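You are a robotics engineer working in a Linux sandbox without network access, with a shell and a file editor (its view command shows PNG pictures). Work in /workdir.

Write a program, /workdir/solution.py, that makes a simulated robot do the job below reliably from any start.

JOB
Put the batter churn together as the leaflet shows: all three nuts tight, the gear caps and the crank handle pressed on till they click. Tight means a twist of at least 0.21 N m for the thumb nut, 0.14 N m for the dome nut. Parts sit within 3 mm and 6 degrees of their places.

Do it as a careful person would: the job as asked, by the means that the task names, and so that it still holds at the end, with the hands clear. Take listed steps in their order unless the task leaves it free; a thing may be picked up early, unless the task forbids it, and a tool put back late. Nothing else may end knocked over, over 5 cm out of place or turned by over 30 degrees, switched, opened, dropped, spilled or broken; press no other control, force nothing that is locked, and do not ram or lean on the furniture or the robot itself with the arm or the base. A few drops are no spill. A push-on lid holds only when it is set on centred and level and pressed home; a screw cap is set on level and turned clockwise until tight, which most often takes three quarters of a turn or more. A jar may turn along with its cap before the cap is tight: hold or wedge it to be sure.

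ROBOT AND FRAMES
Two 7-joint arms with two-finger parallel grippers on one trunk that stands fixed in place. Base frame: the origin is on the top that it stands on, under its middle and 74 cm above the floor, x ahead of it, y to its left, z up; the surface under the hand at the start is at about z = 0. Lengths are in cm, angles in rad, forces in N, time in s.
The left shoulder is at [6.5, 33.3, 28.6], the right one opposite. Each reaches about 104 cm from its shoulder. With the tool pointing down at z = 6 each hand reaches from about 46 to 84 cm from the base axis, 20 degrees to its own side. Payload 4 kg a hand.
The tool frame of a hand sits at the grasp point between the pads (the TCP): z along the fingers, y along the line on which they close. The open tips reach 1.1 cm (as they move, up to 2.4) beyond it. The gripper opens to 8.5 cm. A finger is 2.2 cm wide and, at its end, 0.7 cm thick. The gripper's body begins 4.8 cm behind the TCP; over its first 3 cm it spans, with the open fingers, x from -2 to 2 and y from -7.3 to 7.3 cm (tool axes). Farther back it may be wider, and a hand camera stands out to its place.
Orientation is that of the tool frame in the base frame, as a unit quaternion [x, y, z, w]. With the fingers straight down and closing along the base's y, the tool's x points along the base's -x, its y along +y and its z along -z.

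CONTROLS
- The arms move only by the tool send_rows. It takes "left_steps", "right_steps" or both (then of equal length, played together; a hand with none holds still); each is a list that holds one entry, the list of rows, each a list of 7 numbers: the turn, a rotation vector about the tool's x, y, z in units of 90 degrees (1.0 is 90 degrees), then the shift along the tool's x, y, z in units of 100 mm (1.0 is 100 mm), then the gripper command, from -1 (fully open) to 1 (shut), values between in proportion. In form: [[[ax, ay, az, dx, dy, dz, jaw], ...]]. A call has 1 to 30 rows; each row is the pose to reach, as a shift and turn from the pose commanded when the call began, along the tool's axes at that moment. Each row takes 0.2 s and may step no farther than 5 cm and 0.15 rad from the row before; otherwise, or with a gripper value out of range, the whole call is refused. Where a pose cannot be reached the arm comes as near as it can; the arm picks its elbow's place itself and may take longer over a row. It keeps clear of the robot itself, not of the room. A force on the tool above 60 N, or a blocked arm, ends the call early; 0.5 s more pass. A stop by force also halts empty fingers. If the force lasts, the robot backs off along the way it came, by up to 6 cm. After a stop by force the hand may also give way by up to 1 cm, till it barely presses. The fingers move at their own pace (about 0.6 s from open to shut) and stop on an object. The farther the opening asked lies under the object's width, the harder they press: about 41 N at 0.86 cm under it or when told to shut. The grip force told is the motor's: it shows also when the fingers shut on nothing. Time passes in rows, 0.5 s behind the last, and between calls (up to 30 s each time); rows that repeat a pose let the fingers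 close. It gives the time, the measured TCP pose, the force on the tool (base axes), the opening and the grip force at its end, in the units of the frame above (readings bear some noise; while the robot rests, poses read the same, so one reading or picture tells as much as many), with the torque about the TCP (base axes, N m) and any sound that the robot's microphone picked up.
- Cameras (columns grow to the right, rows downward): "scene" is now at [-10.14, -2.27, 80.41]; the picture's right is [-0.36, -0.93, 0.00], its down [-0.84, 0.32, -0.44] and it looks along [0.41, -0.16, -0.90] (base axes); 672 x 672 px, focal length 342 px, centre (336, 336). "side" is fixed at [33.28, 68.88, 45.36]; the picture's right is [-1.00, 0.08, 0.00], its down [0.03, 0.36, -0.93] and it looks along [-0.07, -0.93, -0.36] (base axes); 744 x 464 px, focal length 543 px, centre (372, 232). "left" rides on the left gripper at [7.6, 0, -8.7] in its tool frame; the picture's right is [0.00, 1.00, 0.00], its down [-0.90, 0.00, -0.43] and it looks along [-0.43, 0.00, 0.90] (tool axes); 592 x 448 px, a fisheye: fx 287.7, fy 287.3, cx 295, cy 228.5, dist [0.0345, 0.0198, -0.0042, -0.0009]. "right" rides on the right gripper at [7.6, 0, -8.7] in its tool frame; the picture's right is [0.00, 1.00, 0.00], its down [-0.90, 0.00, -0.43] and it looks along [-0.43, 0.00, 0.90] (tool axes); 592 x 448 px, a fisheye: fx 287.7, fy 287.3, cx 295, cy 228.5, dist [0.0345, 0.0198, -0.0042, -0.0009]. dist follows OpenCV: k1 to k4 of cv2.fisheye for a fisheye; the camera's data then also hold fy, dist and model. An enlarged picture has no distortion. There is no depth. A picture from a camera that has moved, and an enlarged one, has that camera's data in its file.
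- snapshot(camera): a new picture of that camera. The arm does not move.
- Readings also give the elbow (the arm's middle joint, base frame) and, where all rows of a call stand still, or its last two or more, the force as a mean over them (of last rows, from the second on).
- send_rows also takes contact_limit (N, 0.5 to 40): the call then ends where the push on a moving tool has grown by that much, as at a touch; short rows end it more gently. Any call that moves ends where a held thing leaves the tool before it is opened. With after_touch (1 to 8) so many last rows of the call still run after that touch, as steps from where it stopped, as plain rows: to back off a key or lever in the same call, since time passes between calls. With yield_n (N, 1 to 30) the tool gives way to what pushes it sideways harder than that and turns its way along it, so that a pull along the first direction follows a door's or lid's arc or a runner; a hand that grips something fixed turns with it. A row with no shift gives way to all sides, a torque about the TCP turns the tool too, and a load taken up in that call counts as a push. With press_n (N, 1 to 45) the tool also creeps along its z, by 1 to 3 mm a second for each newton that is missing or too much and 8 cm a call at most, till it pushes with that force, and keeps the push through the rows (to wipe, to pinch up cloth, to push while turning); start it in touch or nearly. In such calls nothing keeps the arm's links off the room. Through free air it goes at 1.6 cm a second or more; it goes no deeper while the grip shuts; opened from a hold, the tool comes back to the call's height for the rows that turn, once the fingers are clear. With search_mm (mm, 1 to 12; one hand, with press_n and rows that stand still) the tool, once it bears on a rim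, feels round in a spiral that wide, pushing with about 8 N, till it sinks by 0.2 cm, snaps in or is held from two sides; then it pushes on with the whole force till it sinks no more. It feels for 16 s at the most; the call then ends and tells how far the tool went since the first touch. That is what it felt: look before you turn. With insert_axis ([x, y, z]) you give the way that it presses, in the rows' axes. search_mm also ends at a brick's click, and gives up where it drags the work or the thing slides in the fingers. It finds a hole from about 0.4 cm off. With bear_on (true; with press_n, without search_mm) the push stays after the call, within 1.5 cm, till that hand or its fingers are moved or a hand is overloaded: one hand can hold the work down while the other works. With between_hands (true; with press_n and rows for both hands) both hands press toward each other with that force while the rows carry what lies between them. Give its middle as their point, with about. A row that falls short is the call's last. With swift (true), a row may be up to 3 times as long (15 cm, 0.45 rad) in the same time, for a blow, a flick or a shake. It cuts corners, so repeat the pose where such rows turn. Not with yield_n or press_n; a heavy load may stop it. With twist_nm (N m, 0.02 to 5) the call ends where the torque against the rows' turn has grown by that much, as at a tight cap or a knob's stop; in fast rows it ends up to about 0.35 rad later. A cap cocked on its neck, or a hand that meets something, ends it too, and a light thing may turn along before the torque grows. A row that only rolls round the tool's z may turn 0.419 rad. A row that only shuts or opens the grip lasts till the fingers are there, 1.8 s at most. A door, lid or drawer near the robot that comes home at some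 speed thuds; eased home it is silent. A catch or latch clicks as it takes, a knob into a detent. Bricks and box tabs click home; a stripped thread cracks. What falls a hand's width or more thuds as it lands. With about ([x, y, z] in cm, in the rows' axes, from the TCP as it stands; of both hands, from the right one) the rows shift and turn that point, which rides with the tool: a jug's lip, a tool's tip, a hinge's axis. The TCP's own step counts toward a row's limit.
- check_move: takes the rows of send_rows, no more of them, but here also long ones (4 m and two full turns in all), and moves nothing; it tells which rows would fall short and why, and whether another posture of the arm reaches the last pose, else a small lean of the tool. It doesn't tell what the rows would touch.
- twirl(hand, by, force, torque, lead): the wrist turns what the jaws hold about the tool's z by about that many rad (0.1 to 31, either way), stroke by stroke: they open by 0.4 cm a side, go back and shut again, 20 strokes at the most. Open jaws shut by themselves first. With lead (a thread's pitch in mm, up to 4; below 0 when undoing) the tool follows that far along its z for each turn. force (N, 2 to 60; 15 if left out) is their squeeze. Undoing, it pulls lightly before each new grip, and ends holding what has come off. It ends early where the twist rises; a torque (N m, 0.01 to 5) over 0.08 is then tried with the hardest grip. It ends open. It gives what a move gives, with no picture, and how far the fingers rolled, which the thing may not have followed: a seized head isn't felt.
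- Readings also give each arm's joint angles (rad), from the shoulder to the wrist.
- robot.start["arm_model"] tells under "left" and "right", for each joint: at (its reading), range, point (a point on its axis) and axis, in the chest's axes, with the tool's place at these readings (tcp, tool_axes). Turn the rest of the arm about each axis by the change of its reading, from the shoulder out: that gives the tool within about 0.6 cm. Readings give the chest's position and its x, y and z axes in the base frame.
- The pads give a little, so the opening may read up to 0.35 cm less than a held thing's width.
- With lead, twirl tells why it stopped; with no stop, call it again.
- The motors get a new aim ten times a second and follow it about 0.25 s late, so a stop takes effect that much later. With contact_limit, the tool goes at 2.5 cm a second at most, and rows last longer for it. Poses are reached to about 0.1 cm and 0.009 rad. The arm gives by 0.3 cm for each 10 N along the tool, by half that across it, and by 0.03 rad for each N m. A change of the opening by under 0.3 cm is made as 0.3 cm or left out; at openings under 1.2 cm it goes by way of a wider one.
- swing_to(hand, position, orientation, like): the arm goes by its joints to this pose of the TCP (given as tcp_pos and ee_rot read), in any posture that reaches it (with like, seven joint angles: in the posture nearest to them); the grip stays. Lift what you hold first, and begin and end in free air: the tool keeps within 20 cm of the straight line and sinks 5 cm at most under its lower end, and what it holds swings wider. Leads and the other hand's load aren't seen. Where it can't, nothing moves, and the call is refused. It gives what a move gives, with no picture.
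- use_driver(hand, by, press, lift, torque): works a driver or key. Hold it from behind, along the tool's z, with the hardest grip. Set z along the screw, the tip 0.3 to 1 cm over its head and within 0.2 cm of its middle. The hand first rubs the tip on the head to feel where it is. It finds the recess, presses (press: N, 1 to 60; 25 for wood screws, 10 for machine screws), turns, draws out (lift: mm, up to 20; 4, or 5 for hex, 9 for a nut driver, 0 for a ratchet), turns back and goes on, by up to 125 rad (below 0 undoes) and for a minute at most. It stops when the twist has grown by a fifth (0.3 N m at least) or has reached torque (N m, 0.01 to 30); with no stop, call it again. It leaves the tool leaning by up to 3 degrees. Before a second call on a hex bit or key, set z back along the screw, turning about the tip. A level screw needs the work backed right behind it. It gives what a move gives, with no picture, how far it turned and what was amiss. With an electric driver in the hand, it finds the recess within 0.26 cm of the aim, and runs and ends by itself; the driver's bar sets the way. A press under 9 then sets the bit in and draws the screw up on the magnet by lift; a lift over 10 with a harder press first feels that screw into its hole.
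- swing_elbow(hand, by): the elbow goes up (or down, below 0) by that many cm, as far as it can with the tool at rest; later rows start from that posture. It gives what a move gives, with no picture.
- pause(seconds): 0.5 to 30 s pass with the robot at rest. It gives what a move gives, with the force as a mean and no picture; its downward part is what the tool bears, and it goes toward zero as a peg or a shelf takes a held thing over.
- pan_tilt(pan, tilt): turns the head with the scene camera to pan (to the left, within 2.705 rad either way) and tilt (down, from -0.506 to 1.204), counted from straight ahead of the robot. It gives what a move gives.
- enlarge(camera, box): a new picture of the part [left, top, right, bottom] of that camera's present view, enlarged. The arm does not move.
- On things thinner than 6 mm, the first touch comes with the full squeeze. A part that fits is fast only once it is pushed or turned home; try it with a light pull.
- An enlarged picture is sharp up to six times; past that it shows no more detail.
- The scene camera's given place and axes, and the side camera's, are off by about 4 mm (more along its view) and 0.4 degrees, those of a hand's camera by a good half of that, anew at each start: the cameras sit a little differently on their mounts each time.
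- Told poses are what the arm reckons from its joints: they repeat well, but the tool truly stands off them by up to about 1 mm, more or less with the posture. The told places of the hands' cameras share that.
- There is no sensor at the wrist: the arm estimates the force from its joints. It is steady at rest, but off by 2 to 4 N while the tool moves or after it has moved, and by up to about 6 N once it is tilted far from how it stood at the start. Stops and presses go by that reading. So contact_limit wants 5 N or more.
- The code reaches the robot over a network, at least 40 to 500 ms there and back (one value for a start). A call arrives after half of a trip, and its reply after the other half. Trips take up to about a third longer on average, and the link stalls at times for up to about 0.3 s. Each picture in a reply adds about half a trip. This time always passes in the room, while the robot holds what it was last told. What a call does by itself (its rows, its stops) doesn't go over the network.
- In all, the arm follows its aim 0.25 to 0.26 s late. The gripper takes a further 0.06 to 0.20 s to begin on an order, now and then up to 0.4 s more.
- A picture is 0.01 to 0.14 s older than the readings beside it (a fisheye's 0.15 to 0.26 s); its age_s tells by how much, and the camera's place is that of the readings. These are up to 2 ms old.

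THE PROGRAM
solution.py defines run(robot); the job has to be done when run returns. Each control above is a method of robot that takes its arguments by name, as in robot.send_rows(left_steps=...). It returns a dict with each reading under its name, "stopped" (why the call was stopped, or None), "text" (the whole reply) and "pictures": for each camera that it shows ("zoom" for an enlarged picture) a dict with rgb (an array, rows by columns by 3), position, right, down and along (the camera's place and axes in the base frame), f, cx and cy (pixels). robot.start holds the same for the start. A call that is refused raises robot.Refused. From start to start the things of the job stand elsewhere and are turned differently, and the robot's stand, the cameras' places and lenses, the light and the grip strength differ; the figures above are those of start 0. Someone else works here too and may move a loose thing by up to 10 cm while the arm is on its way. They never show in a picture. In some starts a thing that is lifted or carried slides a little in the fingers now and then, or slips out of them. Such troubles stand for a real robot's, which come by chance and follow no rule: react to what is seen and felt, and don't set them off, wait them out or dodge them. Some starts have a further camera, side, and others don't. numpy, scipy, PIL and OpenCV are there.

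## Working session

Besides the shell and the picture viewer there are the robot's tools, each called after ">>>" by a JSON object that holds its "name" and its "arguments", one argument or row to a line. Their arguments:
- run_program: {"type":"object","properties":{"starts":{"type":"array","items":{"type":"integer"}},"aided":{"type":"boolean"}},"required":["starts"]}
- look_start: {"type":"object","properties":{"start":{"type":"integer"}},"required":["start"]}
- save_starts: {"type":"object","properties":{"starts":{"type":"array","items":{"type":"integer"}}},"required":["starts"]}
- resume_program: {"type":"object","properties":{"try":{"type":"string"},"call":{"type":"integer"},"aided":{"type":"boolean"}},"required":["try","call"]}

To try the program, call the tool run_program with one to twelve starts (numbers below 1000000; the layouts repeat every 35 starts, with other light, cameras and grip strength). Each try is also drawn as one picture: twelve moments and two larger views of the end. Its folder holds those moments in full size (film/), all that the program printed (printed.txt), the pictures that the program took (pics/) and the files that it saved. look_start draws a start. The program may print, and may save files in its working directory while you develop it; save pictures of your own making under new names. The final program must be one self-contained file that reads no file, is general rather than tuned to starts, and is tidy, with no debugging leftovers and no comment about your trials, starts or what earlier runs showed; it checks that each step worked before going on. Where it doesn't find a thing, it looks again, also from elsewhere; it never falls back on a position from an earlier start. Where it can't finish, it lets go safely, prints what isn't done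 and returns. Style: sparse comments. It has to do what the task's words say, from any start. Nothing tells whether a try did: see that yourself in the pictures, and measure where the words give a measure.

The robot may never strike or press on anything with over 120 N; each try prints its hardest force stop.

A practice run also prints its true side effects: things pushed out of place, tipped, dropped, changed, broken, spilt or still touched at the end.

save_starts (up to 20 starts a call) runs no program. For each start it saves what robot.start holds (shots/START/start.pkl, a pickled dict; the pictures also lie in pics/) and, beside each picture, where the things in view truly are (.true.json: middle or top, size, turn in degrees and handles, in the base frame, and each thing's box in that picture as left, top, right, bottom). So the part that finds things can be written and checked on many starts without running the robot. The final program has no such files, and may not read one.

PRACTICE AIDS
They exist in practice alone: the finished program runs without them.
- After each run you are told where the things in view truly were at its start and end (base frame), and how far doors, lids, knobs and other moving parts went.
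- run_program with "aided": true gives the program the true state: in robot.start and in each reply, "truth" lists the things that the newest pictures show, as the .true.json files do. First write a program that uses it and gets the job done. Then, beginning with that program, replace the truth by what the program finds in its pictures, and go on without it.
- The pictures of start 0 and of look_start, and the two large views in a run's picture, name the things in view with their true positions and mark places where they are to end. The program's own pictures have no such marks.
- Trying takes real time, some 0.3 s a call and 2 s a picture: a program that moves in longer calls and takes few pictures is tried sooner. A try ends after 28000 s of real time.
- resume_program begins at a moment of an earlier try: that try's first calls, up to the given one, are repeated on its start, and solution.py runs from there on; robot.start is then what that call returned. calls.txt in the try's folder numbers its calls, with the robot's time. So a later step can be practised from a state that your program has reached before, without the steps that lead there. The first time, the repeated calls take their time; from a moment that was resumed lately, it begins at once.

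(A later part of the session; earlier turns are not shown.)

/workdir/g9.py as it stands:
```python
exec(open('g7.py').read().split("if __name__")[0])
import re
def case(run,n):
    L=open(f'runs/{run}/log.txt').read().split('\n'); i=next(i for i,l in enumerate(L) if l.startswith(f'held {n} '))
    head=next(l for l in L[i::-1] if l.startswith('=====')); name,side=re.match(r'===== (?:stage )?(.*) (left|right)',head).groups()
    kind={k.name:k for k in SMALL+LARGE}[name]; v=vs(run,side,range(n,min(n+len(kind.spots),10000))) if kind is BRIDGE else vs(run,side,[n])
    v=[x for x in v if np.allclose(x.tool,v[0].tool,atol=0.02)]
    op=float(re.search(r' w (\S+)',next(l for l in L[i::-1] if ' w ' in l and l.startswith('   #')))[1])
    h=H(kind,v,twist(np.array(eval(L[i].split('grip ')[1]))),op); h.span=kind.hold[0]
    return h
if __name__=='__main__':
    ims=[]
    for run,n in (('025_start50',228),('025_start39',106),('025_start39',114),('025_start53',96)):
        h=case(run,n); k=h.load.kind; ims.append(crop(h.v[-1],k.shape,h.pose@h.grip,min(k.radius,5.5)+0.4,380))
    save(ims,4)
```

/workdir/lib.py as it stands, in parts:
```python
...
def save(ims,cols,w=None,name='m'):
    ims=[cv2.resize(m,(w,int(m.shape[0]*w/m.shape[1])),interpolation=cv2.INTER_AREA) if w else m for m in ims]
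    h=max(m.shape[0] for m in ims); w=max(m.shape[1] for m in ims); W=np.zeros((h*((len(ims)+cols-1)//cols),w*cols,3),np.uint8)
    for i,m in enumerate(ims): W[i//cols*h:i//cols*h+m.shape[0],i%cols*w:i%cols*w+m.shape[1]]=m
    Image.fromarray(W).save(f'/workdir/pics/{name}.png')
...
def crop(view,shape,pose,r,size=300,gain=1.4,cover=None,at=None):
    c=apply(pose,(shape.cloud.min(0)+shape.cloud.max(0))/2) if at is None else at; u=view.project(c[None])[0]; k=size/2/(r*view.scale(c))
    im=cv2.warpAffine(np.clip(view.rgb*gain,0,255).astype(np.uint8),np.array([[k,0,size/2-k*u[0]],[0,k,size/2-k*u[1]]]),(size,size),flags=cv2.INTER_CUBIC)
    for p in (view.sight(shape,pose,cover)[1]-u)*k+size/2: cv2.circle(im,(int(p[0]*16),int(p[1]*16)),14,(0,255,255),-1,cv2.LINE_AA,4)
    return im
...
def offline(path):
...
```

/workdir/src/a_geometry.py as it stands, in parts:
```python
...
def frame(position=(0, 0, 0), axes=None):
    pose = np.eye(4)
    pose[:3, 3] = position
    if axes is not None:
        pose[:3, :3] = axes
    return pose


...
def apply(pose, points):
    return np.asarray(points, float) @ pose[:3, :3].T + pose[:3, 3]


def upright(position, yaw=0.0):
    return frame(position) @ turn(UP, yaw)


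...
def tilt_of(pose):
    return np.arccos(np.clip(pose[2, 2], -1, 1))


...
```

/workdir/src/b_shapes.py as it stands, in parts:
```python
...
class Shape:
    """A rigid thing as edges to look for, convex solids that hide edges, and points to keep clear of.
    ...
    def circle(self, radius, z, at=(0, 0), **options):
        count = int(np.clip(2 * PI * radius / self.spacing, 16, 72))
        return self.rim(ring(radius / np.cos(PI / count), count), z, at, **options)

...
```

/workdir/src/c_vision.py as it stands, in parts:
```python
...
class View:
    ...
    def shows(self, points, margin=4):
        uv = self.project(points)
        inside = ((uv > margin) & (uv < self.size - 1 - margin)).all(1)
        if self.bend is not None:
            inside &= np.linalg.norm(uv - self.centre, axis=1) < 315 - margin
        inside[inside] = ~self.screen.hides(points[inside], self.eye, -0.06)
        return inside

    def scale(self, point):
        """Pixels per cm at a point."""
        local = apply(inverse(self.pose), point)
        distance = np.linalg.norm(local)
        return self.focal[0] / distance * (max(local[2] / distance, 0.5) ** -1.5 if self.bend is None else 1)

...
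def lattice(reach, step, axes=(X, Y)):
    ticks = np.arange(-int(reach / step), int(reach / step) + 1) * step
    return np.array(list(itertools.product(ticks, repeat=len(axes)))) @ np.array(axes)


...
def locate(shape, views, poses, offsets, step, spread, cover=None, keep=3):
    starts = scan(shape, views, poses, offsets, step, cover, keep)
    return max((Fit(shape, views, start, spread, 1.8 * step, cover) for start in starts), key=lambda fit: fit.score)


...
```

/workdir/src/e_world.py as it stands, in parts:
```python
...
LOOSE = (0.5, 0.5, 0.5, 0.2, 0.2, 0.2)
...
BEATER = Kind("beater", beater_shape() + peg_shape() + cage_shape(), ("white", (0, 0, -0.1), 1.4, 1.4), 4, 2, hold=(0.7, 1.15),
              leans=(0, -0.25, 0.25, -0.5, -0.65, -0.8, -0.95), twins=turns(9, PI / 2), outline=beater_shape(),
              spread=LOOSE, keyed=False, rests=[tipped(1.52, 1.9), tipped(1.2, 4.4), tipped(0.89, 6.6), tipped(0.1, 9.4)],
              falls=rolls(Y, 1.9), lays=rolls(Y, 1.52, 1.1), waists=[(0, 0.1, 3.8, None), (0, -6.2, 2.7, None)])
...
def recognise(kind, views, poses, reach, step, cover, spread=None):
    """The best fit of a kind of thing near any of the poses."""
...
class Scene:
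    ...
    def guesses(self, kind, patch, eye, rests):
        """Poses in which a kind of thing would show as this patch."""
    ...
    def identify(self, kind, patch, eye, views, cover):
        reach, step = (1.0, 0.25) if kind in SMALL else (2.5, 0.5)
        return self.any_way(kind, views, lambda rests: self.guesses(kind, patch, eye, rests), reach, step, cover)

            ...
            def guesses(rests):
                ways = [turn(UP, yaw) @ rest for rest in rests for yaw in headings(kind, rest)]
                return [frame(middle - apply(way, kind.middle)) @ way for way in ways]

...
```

```bash
cd /workdir; cat src/a_geometry.py | sed -n 1,105p; cat src/b_shapes.py
```

```text
"""Assembles the batter churn with two arms and their hand cameras. Lengths in cm, angles in rad."""
import collections
import contextlib
import itertools

import cv2
import numpy as np
from scipy.sparse.csgraph import dijkstra
from scipy.spatial import ConvexHull, cKDTree
from scipy.spatial.transform import Rotation

PI = np.pi
X, Y, UP = np.eye(3)


class Trouble(Exception):
    """A step did not work out."""


class Lost(Trouble):
    """A thing has to be looked for."""

    def __init__(self, thing, how):
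        super().__init__(f"the {thing.kind.name} {how}")
        self.thing = thing


class Blocked(Trouble):
    """An arm has met something where there should have been room."""

    def __init__(self, points):
        super().__init__("the arm was stopped on its way")
        self.points = points


# ---------------------------------------------------------------- poses

def wrap(angle, period=2 * PI):
    return (angle + period / 2) % period - period / 2


def unit(v):
    return v / (np.linalg.norm(v, axis=-1, keepdims=True) + 1e-12)


def frame(position=(0, 0, 0), axes=None):
    pose = np.eye(4)
    pose[:3, 3] = position
    if axes is not None:
        pose[:3, :3] = axes
    return pose


def shift(x=0.0, y=0.0, z=0.0):
    return frame((x, y, z))


def turn(axis, angle):
    return frame(axes=cv2.Rodrigues(np.asarray(axis, float) * angle)[0])


def twist(six):
    return frame(six[:3], cv2.Rodrigues(np.array(six[3:6], float))[0])


def six_of(pose):
    return np.r_[pose[:3, 3], Rotation.from_matrix(pose[:3, :3]).as_rotvec()]


def inverse(pose):
    return frame(-pose[:3, :3].T @ pose[:3, 3], pose[:3, :3].T)


def apply(pose, points):
    return np.asarray(points, float) @ pose[:3, :3].T + pose[:3, 3]


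def upright(position, yaw=0.0):
    return frame(position) @ turn(UP, yaw)


def along(position, z_axis, x_hint):
    z = unit(np.asarray(z_axis, float))
    y = unit(np.cross(z, x_hint))
    return frame(position, np.column_stack([np.cross(y, z), y, z]))


def yaw_of(pose):
    return np.arctan2(pose[1, 0], pose[0, 0])


def tilt_of(pose):
    return np.arccos(np.clip(pose[2, 2], -1, 1))


def heading(angle):
    return np.array([np.cos(angle), np.sin(angle), 0.0])


def apart(a, b):
    return np.linalg.norm(np.asarray(a)[:2] - np.asarray(b)[:2])


DOWN = frame(axes=np.diag([1.0, -1.0, -1.0]))


# ---------------------------------------------------------------- shapes

# How a face differs from what lies beside it, as a direction in log RGB.
ANY = (0, 0, 0)
LIGHT = (0.58, 0.58, 0.58)
DARK = (-0.58, -0.58, -0.58)
RED = (0.8, -0.6, -0.2)
GREEN = (-0.9, 0.7, 0.2)
BRASS = (0.4, 0.4, -0.8)
PALE = (-0.7, 0.2, 0.7)
UNSEEN = (np.nan,) * 3


def ring(radius, count=24):
    angles = np.arange(count) * 2 * PI / count
    return radius * np.column_stack([np.cos(angles), np.sin(angles)])


def oblong(half_x, half_y, corner=0.0):
    if not corner:
        return np.array([(1, 1), (-1, 1), (-1, -1), (1, -1)]) * (half_x, half_y)
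    return np.array([oblong(half_x - corner, half_y - corner)[k] + corner * heading((k + j / 4) * PI / 2)[:2]
                     for k in range(4) for j in range(5)])


def toothed(root, tip, count):
    steps = ((-0.29, root), (-0.16, tip), (0.16, tip), (0.29, root))
    return np.array([radius * heading((k + part) * 2 * PI / count)[:2] for k in range(count) for part, radius in steps])


def lifted(outline, z, at=(0, 0)):
    return np.column_stack([outline + at, np.full(len(outline), float(z))])


class Shape:
    """A rigid thing as edges to look for, convex solids that hide edges, and points to keep clear of.

    An edge row holds a point, its tangent, the normals of its two faces, and
    its contrast as an outline and as a crease.
    """

    def __init__(self, spacing=0.25):
        self.spacing = spacing
        self.edges = np.zeros((0, 6, 3))
        self.cloud = np.zeros((0, 3))
        self.cones = []
        self.solids = []

    def edge(self, a, b, face, other, outline=ANY, crease=ANY):
        count = max(1, int(np.linalg.norm(b - a) / self.spacing))
        rows = [(a + (b - a) * (k + 1) / (count + 1), unit(b - a), face, other, outline, crease) for k in range(count)]
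        self.edges = np.concatenate([self.edges, np.array(rows, float)])
        return self

    def rim(self, outline, z, at=(0, 0), tones=(ANY, ANY), hole=False, under=False, slope=0.0):
        corners = lifted(outline, z, at)
        for a, b in zip(corners, np.roll(corners, -1, 0)):
            side = unit(np.cross(b - a, UP)) * (-1 if hole else 1)
            self.edge(a, b, -UP if under else UP, unit(side + slope * UP), *tones)
        return self

    def circle(self, radius, z, at=(0, 0), **options):
        count = int(np.clip(2 * PI * radius / self.spacing, 16, 72))
        return self.rim(ring(radius / np.cos(PI / count), count), z, at, **options)

    def solid(self, corners):
        hull = ConvexHull(corners)
        self.solids.append(np.unique(hull.equations.round(4), axis=0))
        points = []
        for a, b, c in corners[hull.simplices]:
            n = int(max(np.linalg.norm(b - a), np.linalg.norm(c - a), np.linalg.norm(c - b)) / (3 * self.spacing)) + 1
            i, j = np.triu_indices(n + 1)
            points.append(a + np.outer(i, b - a) / n + np.outer(n - j, c - a) / n)
        points = np.concatenate(points)
        keep = np.unique(np.round(points / (2 * self.spacing)), axis=0, return_index=True)[1]
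        self.cloud = np.concatenate([self.cloud, points[keep]])
        return self

    def slab(self, outline, z0, z1, at=(0, 0)):
        return self.solid(np.concatenate([lifted(outline, z0, at), lifted(outline, z1, at)]))

    def tube(self, a, b, radius):
        length = np.linalg.norm(np.subtract(b, a))
        rings = [lifted(ring(share * radius, 10), z) for share, z in
                 ((0.6, -0.9 * radius), (1.03, -0.3 * radius), (1.03, length + 0.3 * radius), (0.6, length + 0.9 * radius))]
        return self.solid(apply(along(a, np.subtract(b, a), (1, 0.3, 0.1)), np.concatenate(rings)))

    def prism(self, outline, z0, z1, at=(0, 0), tone=ANY, crease=LIGHT, base=True, uprights=False):
        self.slab(outline, z0, z1, at).rim(outline, z1, at, (tone, crease))
        if base:
            self.rim(outline, z0, at, (tone, UNSEEN), under=True)
        if uprights:
            low = lifted(outline, z0, at)
            sides = unit(np.cross(np.roll(low, -1, 0) - low, UP))
            for corner, face, other in zip(low, sides, np.roll(sides, 1, 0)):
                self.edge(corner, corner + (z1 - z0) * UP, face, other, tone, UNSEEN)
        return self

    def rod(self, a, b, r0, r1, tone=ANY):
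        self.cones.append((np.array(a, float), np.array(b, float), r0, r1, tone))
        return self

    def cone(self, z0, z1, r0, r1=None, at=(0, 0), tone=ANY, top=LIGHT, base=True, sides=True):
        r1 = r0 if r1 is None else r1
        slope = (r0 - r1) / (z1 - z0)
        self.solid(np.concatenate([lifted(ring(r0, 16), z0, at), lifted(ring(r1, 16), z1, at)]))
        if sides:
            self.rod((*at, z0), (*at, z1), r0, r1, tone)
        if top is not None:
            self.circle(r1, z1, at, tones=(tone, top), slope=slope)
        if base:
            self.circle(r0, z0, at, tones=(tone, ANY), under=True, slope=slope)
        return self

    def moved(self, pose):
        copy = Shape(self.spacing)
        copy.edges = self.edges.copy()
        copy.edges[:, 0] = apply(pose, self.edges[:, 0])
        copy.edges[:, 1:4] = self.edges[:, 1:4] @ pose[:3, :3].T
        copy.cloud = apply(pose, self.cloud)
        copy.cones = [(apply(pose, a), apply(pose, b), *rest) for a, b, *rest in self.cones]
        copy.solids = [planes @ inverse(pose) for planes in self.solids]
        return copy

    def above(self, z):
        part = self + Shape()
        part.edges = part.edges[part.edges[:, 0, 2] > z]
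        return part

    def __add__(self, other):
        both = Shape(self.spacing)
        both.edges = np.concatenate([self.edges, other.edges])
        both.cloud = np.concatenate([self.cloud, other.cloud])
        both.cones, both.solids = self.cones + other.cones, self.solids + other.solids
        return both

    def hides(self, points, eye, inset=0.03):
        hidden = np.zeros(len(points), bool)
        for planes in self.solids:
            depth = points @ planes[:, :3].T + planes[:, 3] + inset
            rate = (eye - points) @ planes[:, :3].T
            cross = -depth / np.where(abs(rate) < 1e-9, 1e-9, rate)
            enter = np.where(rate <= -1e-9, cross, 0).max(1)
            leave = np.where(rate > -1e-9, cross, 1).min(1)
            hidden |= enter < leave
        return hidden

    def seen_from(self, eye):
        """Rows of point, tangent, outward direction and contrast for the edges that show."""
        point, tangent, face, other, outline, crease = self.edges.transpose(1, 0, 2)
        sight = unit(eye - point)
        first, second = (face * sight).sum(1), (other * sight).sum(1)
        both = ((first > 0) & (second > 0))[:, None]
        tone = np.where(both & (second > 0.06)[:, None], crease, outline)
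        rows = [np.stack([point, tangent, np.where(both, other, face + other), tone], 1)[(first > 0) | (second > 0)]]
        for a, b, r0, r1, tone in self.cones:
            length, axis = np.linalg.norm(b - a), unit(b - a)
            rise = (eye - a) @ axis
            across = eye - a - rise * axis
            cosine = (r0 + (r1 - r0) * rise / length) / (np.linalg.norm(across) + 1e-9)
            if abs(cosine) > 0.95:
                continue
            count = max(1, int(length / self.spacing))
            for sign in (1, -1):
                out = cosine * unit(across) + sign * np.sqrt(1 - cosine ** 2) * np.cross(axis, unit(across))
                start, run = a + r0 * out, b - a + (r1 - r0) * out
                rows.append(np.array([(start + run * (k + 1) / (count + 1), unit(run), out, tone) for k in range(count)]))
        rows = np.concatenate(rows)
        rows = rows[~np.isnan(rows[:, 3, 0])]
        return rows[~self.hides(rows[:, 0], eye)]


# Places on the foot, and on the bridge as counted from the middle of its top.
POST_X, FOOT_TOP, BOWL_Z, BRIDGE_TOP, STUD_TOP = 10.8, 1.2, 1.4, 11.4, 12.5
BEATER_X, SLOT_X, GEAR_Z, CAP_Z, CRANK_Z, DOME_Z, PIN_TOP = 3.4, 6.3, 0.7, 2.5, 4.1, 5.3, 6.2
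CRANK_REACH, CRANK_THICK = 5.75, 1.1
SMALL_TEETH, LARGE_TEETH = 16, 29
TRAY_TOP, RACKED_WIPER_Z, LEAFLET_DEPTH = 0.4, 7.8, 21.0


def pin_shape(radius, length, chamfer):
    shape = Shape(0.1).cone(0, length - 1.3 * chamfer, radius, top=None, base=False)
    return shape.cone(length - 1.3 * chamfer, length, radius, radius - chamfer, top=ANY, base=False, sides=False)


def stud_shape():
    return pin_shape(0.4, STUD_TOP - BRIDGE_TOP, 0.1)


def spindle_tip_shape():
    return pin_shape(0.3, PIN_TOP - DOME_Z, 0.1)


def crank_pin_shape():
    return Shape(0.07).circle(0.35, 1.3, tones=(PALE, PALE)).circle(0.27, 1.4, tones=(PALE, ANY))


def foot_shape():
    shape = Shape(0.6).prism(oblong(13, 7.5, 2.5), 0, FOOT_TOP, tone=RED, crease=UNSEEN, base=False)
    for x in (POST_X, -POST_X):
        post = Shape(0.15).circle(1.0, 10.2, (x, 0), tones=(PALE, PALE)).slab(ring(0.4, 8), 10.2, STUD_TOP - 0.1, (x, 0))
        shape = shape + post.circle(0.3, STUD_TOP, (x, 0)) + Shape(0.3).slab(ring(1.0, 16), FOOT_TOP, 10.2, (x, 0))
    return shape


def bowl_shape():
    shape = Shape(0.5).circle(8.24, 7.6, slope=-9).circle(5.84, 0.22, tones=(ANY, ANY)).slab(ring(6.0, 16), 0, 0.1)
    for k, wall in itertools.product(range(16), (((6.0, 0.05), (6.1, 0), (7.3, 2), (7.4, 2)), ((7.3, 2), (7.4, 2), (8.0, 7.5), (8.2, 7.5)))):
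        shape.solid(np.array([r * heading((k + side) * PI / 8) + z * UP for side in (0, 1) for r, z in wall]))
    return shape


def bridge_shape():
    shape = Shape(0.7).prism(oblong(12.5, 2.7, 1.3), -1.2, 0, tone=RED, crease=UNSEEN)
    fine = Shape(0.25).cone(0, GEAR_Z, 0.9, tone=PALE, top=PALE, base=False, sides=False)
    fine.slab(ring(0.4, 12), GEAR_Z, DOME_Z).slab(ring(0.3, 8), DOME_Z, PIN_TOP - 0.1).circle(0.2, PIN_TOP)
    for sign in (1, -1):
        fine.circle(0.475, 0, (sign * POST_X, 0), tones=(ANY, LIGHT), hole=True)
        fine.circle(1.65, 0, (sign * BEATER_X, 0), tones=(RED, LIGHT), hole=True)
        fine.rim(oblong(0.76, 0.28), 0, (sign * SLOT_X, 0), (ANY, LIGHT), hole=True)
    return fine + shape


def thumb_nut_shape():
    knurl = ring(1, 48) * np.tile((1.39, 1.3), 24)[:, None]
    shape = Shape(0.1).rim(knurl, 1.12, tones=(BRASS, UNSEEN)).rim(knurl, 0.075, tones=(BRASS, UNSEEN), under=True)
    return shape.circle(0.43, 1.2, tones=(ANY, LIGHT), hole=True) + Shape(0.2).slab(ring(1.32, 16), 0.05, 1.15)


def wiper_shape():
    r, ball = 0.32, unit(np.array(list(itertools.product((-1, 0, 1), repeat=3)), float))
    corners = np.array(list(itertools.product((r - 0.9, 0.9 - r), (r - 0.8, 0.8 - r), (r, 2.21 - r))))
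    head = Shape(0.17).solid((corners[:, None] + 1.06 * r * ball).reshape(-1, 3))
    for a, b in itertools.combinations(corners, 2):
        if np.count_nonzero(a - b) == 1:
            head.rod(a, b, r, r, GREEN)
    blade = Shape(0.3).prism(oblong(0.7, 4.18, 0.5), -0.19, 0.19, (0, -2.98), tone=GREEN, crease=UNSEEN)
    tip = Shape(0.09).prism(oblong(0.7, 4.18, 0.5), -0.19, 0.19, (0, -2.98), tone=(-0.4, 0.9, 0), uprights=True).edges
    blade.edges = np.r_[blade.edges, tip[(abs(tip[:, 1, 2]) > 0.9) & (tip[:, 0, 1] < -3)]]
    return Shape(0.1) + head + blade.moved(turn(X, PI / 2))


def beater_shape():
    shape = Shape(0.22).cone(0, 0.7, 1.9, top=ANY).cone(-0.85, 0, 1.6, top=None, base=False)
    shape.cone(-1.12, -0.85, 1.4, 1.6, top=None).cone(-3.3, -1.12, 0.23, top=None, base=False)
    shape.prism(oblong(0.335, 0.335), 0.7, CAP_Z, crease=UNSEEN, base=False, uprights=True)
    return shape.cone(CAP_Z, 3.1, 0.28, top=None, base=False).cone(3.1, 3.2, 0.28, 0.21, top=ANY, base=False, sides=False)


def peg_shape():
    shape = Shape(0.07).rim(oblong(0.315, 0.315), CAP_Z, tones=(LIGHT, LIGHT)).rim(oblong(0.355, 0.355), CAP_Z, tones=(DARK, UNSEEN))
    return shape.rim(oblong(0.35, 0.35), 0.7, tones=(DARK, UNSEEN), under=True)


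def cage_shape():
    shape = Shape(0.4)
    wire = ((0.22, -3.12), (1.42, -4.8), (1.42, -7.5), (0.84, -8.58), (0, -8.8))
    for k in range(4):
        bends = [r * heading(k * PI / 2) + z * UP for r, z in wire]
        for a, b in zip(bends[:3], bends[1:]):
            shape.rod(a, b, 0.09, 0.09)
        shape.cloud = np.concatenate([shape.cloud, bends])
    return shape


def small_gear_shape():
    shape = Shape(0.1).rim(oblong(0.4, 0.4), 1.8, tones=(LIGHT, LIGHT), hole=True)
    shape.rim(toothed(1.11, 1.28, SMALL_TEETH), 1.8, tones=(ANY, LIGHT))
    return shape + Shape(0.2).slab(ring(1.12, 16), 0, 1.8)


def large_gear_shape():
    shape = Shape(0.2).slab(ring(2.1, 20), 0, 1.4).rim(toothed(2.09, 2.26, LARGE_TEETH), 1.4, tones=(ANY, LIGHT))
    shape.cone(1.4, 3.4, 1.25, top=ANY, base=False).prism(oblong(0.74, 0.74), 3.4, 4.5, base=False)
    return shape + Shape(0.12).circle(0.44, 4.5, tones=(LIGHT, LIGHT), hole=True)


def bore_shape(radius):
    return Shape(0.07).circle(radius, 0, tones=(LIGHT, LIGHT), hole=True, under=True)


def drum_shape(radius, length, tone=ANY):
    """The outline of a toothed or knurled part that lies on its side."""
    return Shape(0.15).cone(0, length, radius, tone=tone, top=UNSEEN)


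def cap_shape():
    shape = Shape(0.15).cone(0, 1.0, 0.8, tone=DARK, top=UNSEEN)
    return shape.cone(1.0, 1.3, 0.8, 0.5, tone=DARK, base=False) + bore_shape(0.3)


def crank_shape():
    half = [(6.65, 0.41), (6.14, 0.89), (0.75, 1.5), (-0.8, 1.5), (-1.51, 0.79)]
    outline = np.array(half + [(x, -y) for x, y in half[::-1]])
    shape = Shape(0.25).prism(outline, 0.1, CRANK_THICK - 0.09, tone=RED, crease=UNSEEN).slab(ring(1.2, 8), 0, CRANK_THICK)
    shape.slab(ring(0.33, 12), 0, 2.42, (CRANK_REACH, 0)).circle(0.35, 2.42, (CRANK_REACH, 0), tones=(ANY, PALE))
    return shape + Shape(0.15).rim(oblong(0.8, 0.8), CRANK_THICK + 0.01, tones=(RED, LIGHT), hole=True)


def dome_nut_shape():
    return Shape(0.2).cone(0, 1.2, 1.25, top=ANY).cone(1.2, 1.8, 1.25, 0.8, top=ANY, base=False) + bore_shape(0.33)


def handle_shape():
    shape = Shape(0.2).cone(0, 1.7, 0.9, 1.05, tone=DARK, top=None).cone(1.7, 2.55, 1.05, 1.24, tone=DARK, top=UNSEEN, base=False)
    return shape.cone(2.55, 3.3, 1.24, 1.11, tone=DARK, top=UNSEEN, base=False).slab(ring(0.4, 8), 3.3, 3.55) + bore_shape(0.38)


def tray_shape():
    shape = Shape(0.7).rim(oblong(14.5, 8.3, 1.0), 0.8, tones=(PALE, PALE))
    shape.cloud = shape.edges[:, 0] * (0.99, 0.98, 1.15)
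    return shape


def rack_shape():
    shape = Shape(0.3).slab(oblong(12, 2.75), 0, 4.0) + Shape(1.0).rim(oblong(12, 2.75), 4.0)
    for x in (-9.4, -2.2):
        shape.circle(1.6, 4.0, (x, 0), tones=(LIGHT, LIGHT), hole=True)
    return shape


def leaflet_shape(with_front=True):
    corners = np.array([(0, 21.2, 0.1), (0, -21.2, 0.1), (15.4, -21.2, 26.9), (15.4, 21.2, 26.9)])
    shape, face = Shape(0.6), unit(np.array([-26.8, 0, 15.4]))
    shape.solid(np.r_[corners, corners[2:] + 3 * X, corners[:2] + LEAFLET_DEPTH * X])
    edges = [(corners[1], corners[1:3].mean(0)), (corners[::3].mean(0), corners[0])] + [corners[:2]] * with_front
    for a, b in edges:
        shape.edge(a, b, face, unit(np.cross(face, a - b)), PALE, PALE)
    return shape


def mast_shape():
    shape = Shape(0.8).slab(ring(5.8, 12), 0, 9).slab(oblong(8, 2.8), 8.5, 12.5)
    return shape.tube((-0.6, 0, 13), (-16.5, 0, 73), 2.5).tube((-16, 0, 77), (-13, 0, 85), 8)
```

```bash
cd /workdir; ls runs | tail -12; grep -n -i "leaflet\|beater\|vantage" runs/030_start65/log.txt | cut -c1-170 | head -70
```

```text
029_start33
029_start34
030_start140
030_start142
030_start145
030_start148
030_start156
030_start157
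030_start65
030_start67
030_start68
030_start69
6:  leaflet [53.39  9.45] 0.71 52
33:  small beater [44.1 10.7] 0.25 228 0.9 0.2
34:  small beater [ 44.1 -40.3] 0.36 319 1.19 0.32
35:  small beater [44.1 35. ] 0.12 356 0.09 0.09
36:  small beater [54.  12.2] 0.19 235 0.88 0.17
37:  small beater [54.3  2. ] 0.18 377 0.08 0.13
38:  small beater [60.3  2.3] 0.27 357 0.92 0.13
39:  small beater [ 54.  -10.6] 0.16 364 0.08 0.1
40:  small beater [59.4 13.4] 0.43 179 1.32 0.21
41:  small beater [ 45.3 -43.3] 0.46 358 1.34 0.31
42:vantage 1 left [32.76 -0.7  27.99] lacking ['wiper', 'dome nut', 'beater', 'leaflet']
48:  leaflet [53.05  9.49] 0.75 128
52:  small beater [44.1 11.6] 0.36 363 1.3 0.31
53:  small beater [ 43.8 -40.9] 0.12 346 0.91 0.08
54:  small beater [ 18.6 -35.8] 0.17 340 0.91 0.13
55:  small beater [ -6.  -30.1] 0.17 360 1.33 0.09
56:  small beater [ 34.5 -10.6] 0.12 385 0.72 0.09
57:  small beater [ 24.  -32.5] 0.13 156 0.87 0.08
58:  small beater [ 52.5 -10.3] 0.18 285 0.19 0.14
59:  small beater [52.5 23. ] 0.13 341 1.51 0.04
60:  small beater [ 22.2 -18.1] 0.23 257 0.1 0.13
61:vantage 2 right [ 32.75 -24.75  28.05] lacking ['beater']
65:  small beater [74.4 63.8] 0.14 101 0.91 0.02
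66:  small beater [44.1 32.6] 0.14 165 1.23 0.02
67:  small beater [-5.1 35.6] 0.14 425 1.58 0.01
68:  small beater [36.6 32.3] 0.09 122 0.85 0.0
69:  small beater [24.6 70.4] 0.12 104 0.73 0.04
70:  small beater [43.5 39.2] 0.17 285 0.12 0.07
71:  small beater [51.3 70.1] 0.21 165 1.02 0.04
72:  small beater [35.7 37.7] 0.14 122 0.22 0.08
73:  small beater [ 6.  70.1] 0.15 403 1.03 0.01
74:vantage 3 left [34.91 52.75 28.03] lacking ['beater']
77:  small beater [ 44.4 -41.5] 0.39 395 1.2 0.24
78:  small beater [ -5.4 -27.1] 0.19 427 1.57 0.1
79:  small beater [-4.5 -4.6] 0.11 441 0.76 0.08
80:  small beater [ 74.4 -15.7] 0.15 125 0.85 0.09
81:  small beater [ 49.5 -46. ] 0.22 311 0.87 0.08
82:  small beater [3.9 5.3] 0.26 381 0.86 0.18
83:  small beater [ 24.3 -32.8] 0.13 136 1.24 0.09
84:  small beater [ 30.9 -25.9] 0.23 259 0.07 0.16
85:  small beater [ 18.6 -35.5] 0.24 252 0.77 0.19
86:vantage 4 right [ 34.   -33.03  27.96] lacking []
114:TRUTH-MISS beater [59.5 11.9  4.1] 0.43 err [15.1  -1.11  2.28] tilt 75/88 yaw 167/-17.0
115: R beater [ 46.2 -42.9   1.2] 0.46 err [-0.19  0.02 -0.4 ] tilt 77/84 yaw -151/-138.0
116: R leaflet [63.5  9.5 13.5] 0.75 
355:===== beater left 3.82 lean 0.25 [ 46.21 -42.88   1.2 ]
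362:far beater 156 0.65 400 [ 0.15  0.   -0.16  0.04  0.16 -0.  ]
374:TRUTH 382 wire beater [46.4, -42.9, 1.6] -138.0 84 -> [46.5, -42.9, 1.8] -134.0 88
398:LEFT 404 wire beater [24.0, 12.9, 8.5] -165.0 0
402:CHECKPOINT beater1 call 407 real 2197
403:===== beater left 4.74 lean 0.5 [59.5  11.89  4.08]
408:far beater 164 0.58 84 [-0.04 -0.   -0.63  0.01 -0.14  1.53]
413:TROUBLE the beater has something in the way of the fingers
420:  small beater [43.2 10.1] 0.68 408 1.53 0.63
421:vantage 1 left [47.07 20.28 28.01] lacking []
422: FOUND beater [44.3 12.9  1.4] 0.68 err [-0.14 -0.11 -0.39] tilt 88/88 yaw -130/-17.0
423:===== beater right 4.49 lean 0.5 [44.26 12.89  1.41]
430:far beater 168 0.65 353 [-0.35  0.19 -0.16  0.    0.    0.07]
455:LEFT 462 wire beater [25.8, 6.3, 8.5] -165.0 0
459:CHECKPOINT beater2 call 465 real 2531
```

```bash
cd /workdir; sed -n 1,60p runs/030_start65/log.txt | cut -c1-150; ls runs/030_start65/v | sort -n | head -30 | tr '\n' ' '; grep -h "R beater\|MISS beater" runs/030_*/log.txt runs/029_*/log.txt runs/028_*/log.txt | cut -c1-120
```

```text
   #1 t10 l send_ 9r j-1.00  [31.93, -4.22, 28.11] F [2.4, 0.3, 1.4] w 8.51 0.0   
   #2 t13 r send_ 4r j-1.00  [32.0, -36.66, 39.06] F [-1.5, 0.8, 0.0] w 8.51 0.0   
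   #3 t25 r swing   [25.81, -28.65, 26.92] F [-0.4, 0.5, -0.4] w 8.51 0.0   
   #4 t27 r swing   [30.74, -29.27, 35.03] F [-1.6, 0.4, -0.6] w 8.51 0.0   
   #5 t30 l swing   [32.75, -0.71, 27.99] F [0.3, 1.0, -0.5] w 8.51 0.1   
  leaflet [53.39  9.45] 0.71 52
  large foot [24.6 10.1] 0.86 223
  large foot [24.6 39.8] 0.34 93
  large tray [ 27.3 -23.2] 0.68 132
  large tray [41.7 38.9] 0.15 132
  large bridge [23.7 39.8] 0.67 240
  large bowl [ 27.3 -16. ] 0.27 144
  large bowl [41.7 42.5] 0.74 104
  large bowl [60.6  8.3] 0.43 57
  small wiper [ 46.5 -31.9] 0.48 85 0.0 0.0
  small crank arm [ 27.3 -31.9] 0.81 134 0.0 0.74
  small thumb nut [ 22.2 -22.6] 0.84 75 0.0 0.8
  small thumb nut [ 21.6 -28.6] 0.8 75 0.0 0.73
  small large gear [ 30.6 -24.1] 0.86 196 0.0 0.82
  small small gear [ 22.8 -11.8] 0.92 96 0.0 0.9
  small small gear [ 22.5 -17.5] 0.91 96 0.0 0.89
  small crank handle [ 21. -34.] 0.9 68 0.0 0.82
  small gear cap [ 27.9 -16.9] 0.82 66 0.0 0.72
  small gear cap [ 28.2 -12.1] 0.87 67 0.0 0.8
  small dome nut [ 53.7 -10.6] 0.17 99 0.0 0.1
  small dome nut [ 59.4 -12.1] 0.17 95 0.0 0.04
  small dome nut [44.1 35. ] 0.13 72 0.0 0.0
  small dome nut [ 43.8 -40. ] 0.24 91 0.0 0.16
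  small dome nut [45.  10.7] 0.17 93 0.0 0.07
  small dome nut [53.7  8.6] 0.25 99 0.0 0.1
  small dome nut [60.6  2. ] 0.29 72 0.0 0.01
  small dome nut [59.4 13.4] 0.18 65 0.0 0.02
  small beater [44.1 10.7] 0.25 228 0.9 0.2
  small beater [ 44.1 -40.3] 0.36 319 1.19 0.32
  small beater [44.1 35. ] 0.12 356 0.09 0.09
  small beater [54.  12.2] 0.19 235 0.88 0.17
  small beater [54.3  2. ] 0.18 377 0.08 0.13
  small beater [60.3  2.3] 0.27 357 0.92 0.13
  small beater [ 54.  -10.6] 0.16 364 0.08 0.1
  small beater [59.4 13.4] 0.43 179 1.32 0.21
  small beater [ 45.3 -43.3] 0.46 358 1.34 0.31
vantage 1 left [32.76 -0.7  27.99] lacking ['wiper', 'dome nut', 'beater', 'leaflet']
   #28 t57 l swing   [29.41, 21.68, 30.04] F [1.1, -1.7, 0.1] w 8.51 0.1   
   #29 t60 l swing   [29.81, 42.53, 32.55] F [1.3, 0.5, 0.4] w 8.51 0.1   
   #30 t63 l swing   [15.01, 56.29, 34.95] F [2.4, 0.4, 0.5] w 8.51 0.0   
   #31 t67 r swing   [29.42, -21.74, 29.98] F [0.2, -0.2, 0.8] w 8.51 0.0   
   #32 t72 r swing   [32.76, -24.76, 28.05] F [-0.3, 0.0, 0.7] w 8.51 0.2   
  leaflet [53.05  9.49] 0.75 128
  small wiper [ 48.9 -30.1] 0.66 110 0.01 0.54
  small wiper [ 49.5 -22.9] 0.81 101 0.01 0.49
  small dome nut [ 32.4 -15.4] 0.89 91 0.0 0.86
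  small beater [44.1 11.6] 0.36 363 1.3 0.31
  small beater [ 43.8 -40.9] 0.12 346 0.91 0.08
  small beater [ 18.6 -35.8] 0.17 340 0.91 0.13
  small beater [ -6.  -30.1] 0.17 360 1.33 0.09
  small beater [ 34.5 -10.6] 0.12 385 0.72 0.09
  small beater [ 24.  -32.5] 0.13 156 0.87 0.08
  small beater [ 52.5 -10.3] 0.18 285 0.19 0.14
  small beater [52.5 23. ] 0.13 341 1.51 0.04
  small beater [ 22.2 -18.1] 0.23 257 0.1 0.13
0.pkl 1.pkl 2.pkl 3.pkl 4.pkl 5.pkl 6.pkl 7.pkl 8.pkl 9.pkl 10.pkl 11.pkl 12.pkl 13.pkl 14.pkl 15.pkl 16.pkl 17.pkl 18.pkl 19.pkl 20.pkl 21.pkl 22.pkl 23.pkl 24.pkl 25.pkl 26.pkl 27.pkl 28.pkl 29.pkl  R beater [ 43.1 -27.2   2.3] 0.66 err [-0.07  0.81  0.45] tilt 86/88 yaw 51/133.0
 R beater [ 43.7 -13.8   1.7] 0.7 err [-0.28  0.21 -0.06] tilt 88/88 yaw 42/98.0
 R beater [46.8 -4.6  1.4] 0.6 err [ 0.14  0.09 -0.41] tilt 88/88 yaw -164/-110.0
 R beater [ 52.4 -16.7   1.3] 0.6 err [ 0.08  0.11 -0.33] tilt 85/84 yaw 134/145.0
 R beater [  2.2 -62.    1.9] 0.65 err [-0.34 -0.24  0.3 ] tilt 85/84 yaw -160/-161.0
 R beater [ 56.2 -55.1   1.3] 0.67 err [-0.12  0.14 -0.29] tilt 84/84 yaw -172/-161.0
 R beater [ 41.4 -39.2   1.2] 0.58 err [-0.03  0.06 -0.42] tilt 84/84 yaw -135/-134.0
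 R beater [ 55.  -19.7   1.1] 0.67 err [-0.08 -0.28 -0.49] tilt 85/84 yaw -10/-10.0
 R beater [ 26.1 -25.6   0.8] 0.61 err [-0.12 -0.17 -0.99] tilt 86/88 yaw 86/169.0
 R beater [ 66.4 -46.9   1.3] 0.7 err [ 0.26  0.1  -0.34] tilt 84/84 yaw 160/171.0
 R beater [47.   0.3  1.4] 0.66 err [ 0.27  0.26 -0.36] tilt 88/88 yaw 122/133.0
 R beater [ 65.2 -22.5   1.4] 0.57 err [-0.1   0.07 -0.2 ] tilt 85/84 yaw -42/-39.0
TRUTH-MISS beater [59.5 11.9  4.1] 0.43 err [15.1  -1.11  2.28] tilt 75/88 yaw 167/-17.0
 R beater [ 46.2 -42.9   1.2] 0.46 err [-0.19  0.02 -0.4 ] tilt 77/84 yaw -151/-138.0
 R beater [40.7  4.8  1.3] 0.61 err [ 0.23 -0.05 -0.51] tilt 88/88 yaw -6/-6.0
 R beater [11.1 -2.   1.7] 0.63 err [0.09 0.11 0.06] tilt 85/84 yaw 59/70.0
 R beater [ 26.4 -72.6   1.7] 0.7 err [0.25 0.27 0.11] tilt 86/84 yaw 141/151.0
 R beater [ 54.8 -51.8   1.5] 0.61 err [ 0.05  0.08 -0.12] tilt 85/84 yaw -37/-38.0
 R beater [ 35.2 -14.6   1.9] 0.65 err [-0.09 -0.01  0.12] tilt 88/88 yaw 23/107.0
 R beater [ 39.8 -54.3   1.5] 0.58 err [ 0.03 -0.33 -0.12] tilt 85/84 yaw 129/140.0
 R beater [39.3 14.5  1.6] 0.64 err [-0.16  0.12 -0.22] tilt 88/88 yaw 47/67.0
 R beater [41.6  3.1  1.5] 0.64 err [-0.17  0.05 -0.31] tilt 88/88 yaw 26/105.0
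 R beater [46.9 -4.5  1.8] 0.58 err [0.21 0.25 0.01] tilt 88/88 yaw 170/-110.0
 R beater [ 52.4 -16.4   1.7] 0.56 err [0.09 0.36 0.11] tilt 84/84 yaw 133/145.0
 R beater [ 46.5 -40.7   6.3] 0.65 err [ 0.06  0.12 -0.32] tilt 3/3 yaw 89/-90.0
 R beater [ 60.3 -55.9   1. ] 0.67 err [ 0.35  0.18 -0.57] tilt 85/84 yaw 164/175.0
 R beater [47.6 -7.6  4. ] 0.64 err [ 0.09  0.15 -0.16] tilt 51/51 yaw -59/-167.0
 R beater [ 42.5 -40.6   1.5] 0.63 err [ 0.14  0.28 -0.13] tilt 85/84 yaw -78/-79.0
 R beater [47.7 -4.7  2. ] 0.65 err [ 0.03 -0.04  0.23] tilt 87/88 yaw -101/-7.0
 R beater [ 43.8 -18.1   2. ] 0.66 err [ 0.29 -0.05  0.21] tilt 88/88 yaw 85/99.0
TRUTH-MISS beater [ 45.  -39.3   3.1] 0.44 err [-1.42  3.61  1.55] tilt 68/84 yaw -138/-138.0
 R beater [ 46.6 -43.3   1.7] 0.6 err [ 0.22 -0.37  0.07] tilt 85/84 yaw -138/-138.0
 R beater [41.5  6.1  1.5] 0.64 err [ 0.3   0.13 -0.26] tilt 87/88 yaw 128/129.0
 R beater [ 54.7 -26.4   1.4] 0.68 err [-0.02 -0.06 -0.24] tilt 85/84 yaw -118/-119.0
 R beater [40.8  4.8  1.2] 0.63 err [ 0.25 -0.07 -0.59] tilt 88/88 yaw -7/-6.0
 R beater [11.1 -2.2  1.2] 0.65 err [ 0.11 -0.09 -0.35] tilt 85/84 yaw 60/70.0
 R beater [ 26.1 -73.6   1.4] 0.82 err [-0.08 -0.73 -0.17] tilt 85/84 yaw 140/151.0
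 R beater [ 54.5 -52.3   1.7] 0.7 err [-0.32 -0.36  0.05] tilt 84/84 yaw -38/-38.0
 R beater [ 35.5 -14.5   1.5] 0.56 err [ 0.16  0.07 -0.25] tilt 87/88 yaw 81/107.0
 R beater [ 39.8 -54.1   1.9] 0.63 err [ 0.02 -0.1   0.27] tilt 85/84 yaw 129/140.0grep: runs/028_*/log.txt: No such file or directory
```

```bash
cd /workdir; cat > s1.py <<'E'
from g9 import *
run='030_start65'
ims=[]
for tgt in ((44.4,13,1.8),(46.4,-42.9,1.6)):
  for n in range(2,60):
    v=V(run,n)
    if v.bend is None and v.shows(np.array([tgt]),60)[0]:
        print(tgt,n,v.rgb.shape,v.scale(np.array(tgt)).round(1)); ims.append(crop(v,Shape().circle(0.1,0),frame(tgt),7.5,300,at=np.array(tgt)))
save(ims[:12],4)
E
python s1.py
```

```text
(44.4, 13, 1.8) 27 (592, 592, 3) 27.9
(44.4, 13, 1.8) 34 (592, 592, 3) 26.9
(46.4, -42.9, 1.6) 17 (592, 592, 3) 26.4
(46.4, -42.9, 1.6) 22 (592, 592, 3) 24.5
(46.4, -42.9, 1.6) 28 (592, 592, 3) 31.7
(46.4, -42.9, 1.6) 47 (592, 592, 3) 32.5
(46.4, -42.9, 1.6) 51 (592, 592, 3) 31.3
```

View /workdir/pics/m.png

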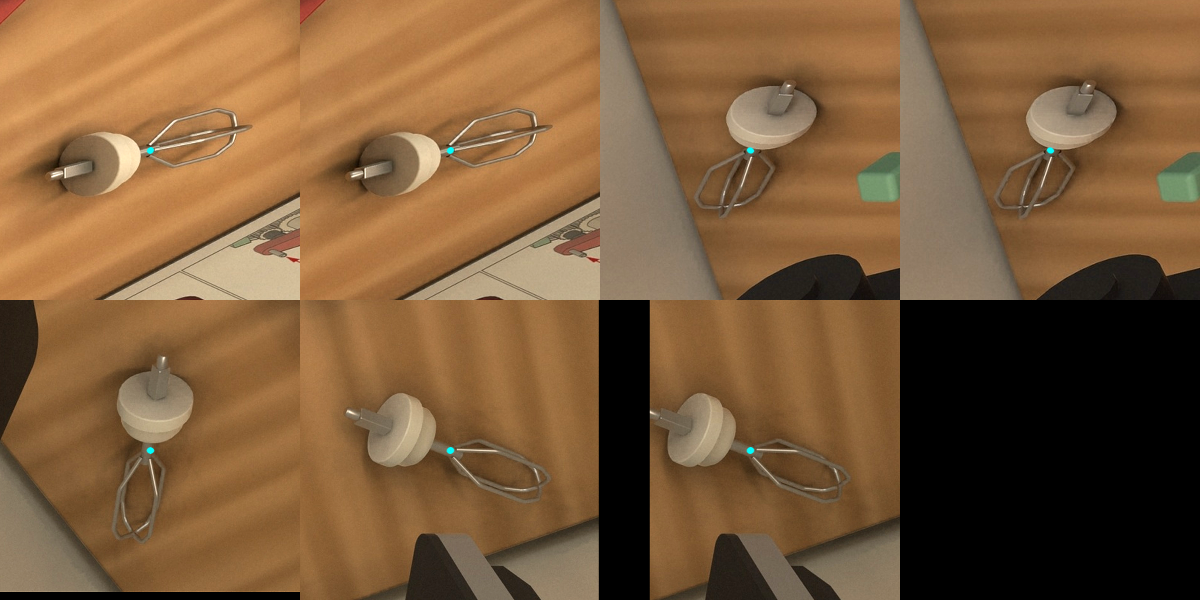

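```bash
cd /workdir; cat > s2.py <<'E'
from g9 import *
import time
run='030_start65'
w=offline(run+'/ck_calib.pkl'); sc=w.scene
ims=[]
for n,p in ((27,(44.1,10.7)),(34,(44.1,11.6)),(28,(44.1,-40.3)),(47,(44.4,-41.5)),(51,(44.4,-41.5))):
    v=V(run,n); patch=upright((*p,1.0)); cover=Shape()
    t=time.time(); f=sc.identify(BEATER,patch,v.eye,[v],cover); t=time.time()-t
    g=sc.guesses(BEATER,patch,v.eye,BEATER.rests[:1])
    f2=recognise(BEATER,[v],g,1.75,0.25,cover)
    f3=recognise(BEATER,[v],g,1.0,0.25,cover)
    fo=locate(BEATER.outline,[v],g,lattice(1.75,.25),.25,LOOSE,cover,8)
    print(n,round(t,1),[(round(x.score,2),round(x.merit,2),round(tilt_of(x.pose),2),apply(x.pose,BEATER.mark)) for x in (f,f3,f2,fo)], apply(g[0],BEATER.mark))
    for x in (f,f2): ims.append(crop(v,BEATER.shape,x.pose,7.5,300))
save(ims,4)
E
python s2.py
```

```text
27 2.3 [(np.float64(0.42), np.float64(0.42), np.float64(1.21), array([42.21,  7.46,  4.55])), (np.float64(0.22), np.float64(0.22), np.float64(1.44), array([43.25,  8.95,  1.84])), (np.float64(0.22), np.float64(0.22), np.float64(1.44), array([43.25,  8.95,  1.84])), (np.float64(0.73), np.float64(0.73), np.float64(1.55), array([43.6 , 10.25,  1.62]))] [43.71  9.92  1.89]
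34 1.3 [(np.float64(0.37), np.float64(0.37), np.float64(1.28), array([42.01,  7.59,  4.6 ])), (np.float64(0.68), np.float64(0.68), np.float64(1.54), array([43.66, 10.41,  1.44])), (np.float64(0.35), np.float64(0.35), np.float64(1.43), array([43.13,  9.13,  1.95])), (np.float64(0.72), np.float64(0.72), np.float64(1.55), array([43.61, 10.27,  1.6 ]))] [43.71 10.79  1.89]
28 1.2 [(np.float64(0.15), np.float64(0.15), np.float64(0.95), array([ 41.56, -38.65,   6.62])), (np.float64(0.59), np.float64(0.59), np.float64(1.5), array([ 44.34, -41.22,   1.77])), (np.float64(0.59), np.float64(0.59), np.float64(1.5), array([ 44.34, -41.22,   1.76])), (np.float64(0.65), np.float64(0.65), np.float64(1.5), array([ 44.32, -41.2 ,   1.8 ]))] [ 43.71 -39.85   1.89]
47 1.0 [(np.float64(0.39), np.float64(0.39), np.float64(1.21), array([ 43.63, -40.01,   4.63])), (np.float64(0.64), np.float64(0.64), np.float64(1.48), array([ 44.33, -41.09,   1.55])), (np.float64(0.64), np.float64(0.64), np.float64(1.48), array([ 44.33, -41.09,   1.55])), (np.float64(0.74), np.float64(0.74), np.float64(1.49), array([ 44.28, -41.01,   1.78]))] [ 44.2  -41.17   1.89]
51 1.1 [(np.float64(0.65), np.float64(0.65), np.float64(1.48), array([ 44.34, -41.12,   1.48])), (np.float64(0.65), np.float64(0.65), np.float64(1.48), array([ 44.34, -41.12,   1.48])), (np.float64(0.65), np.float64(0.65), np.float64(1.48), array([ 44.34, -41.12,   1.48])), (np.float64(0.76), np.float64(0.76), np.float64(1.49), array([ 44.27, -41.  ,   1.78]))] [ 44.2  -41.17   1.89]
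```

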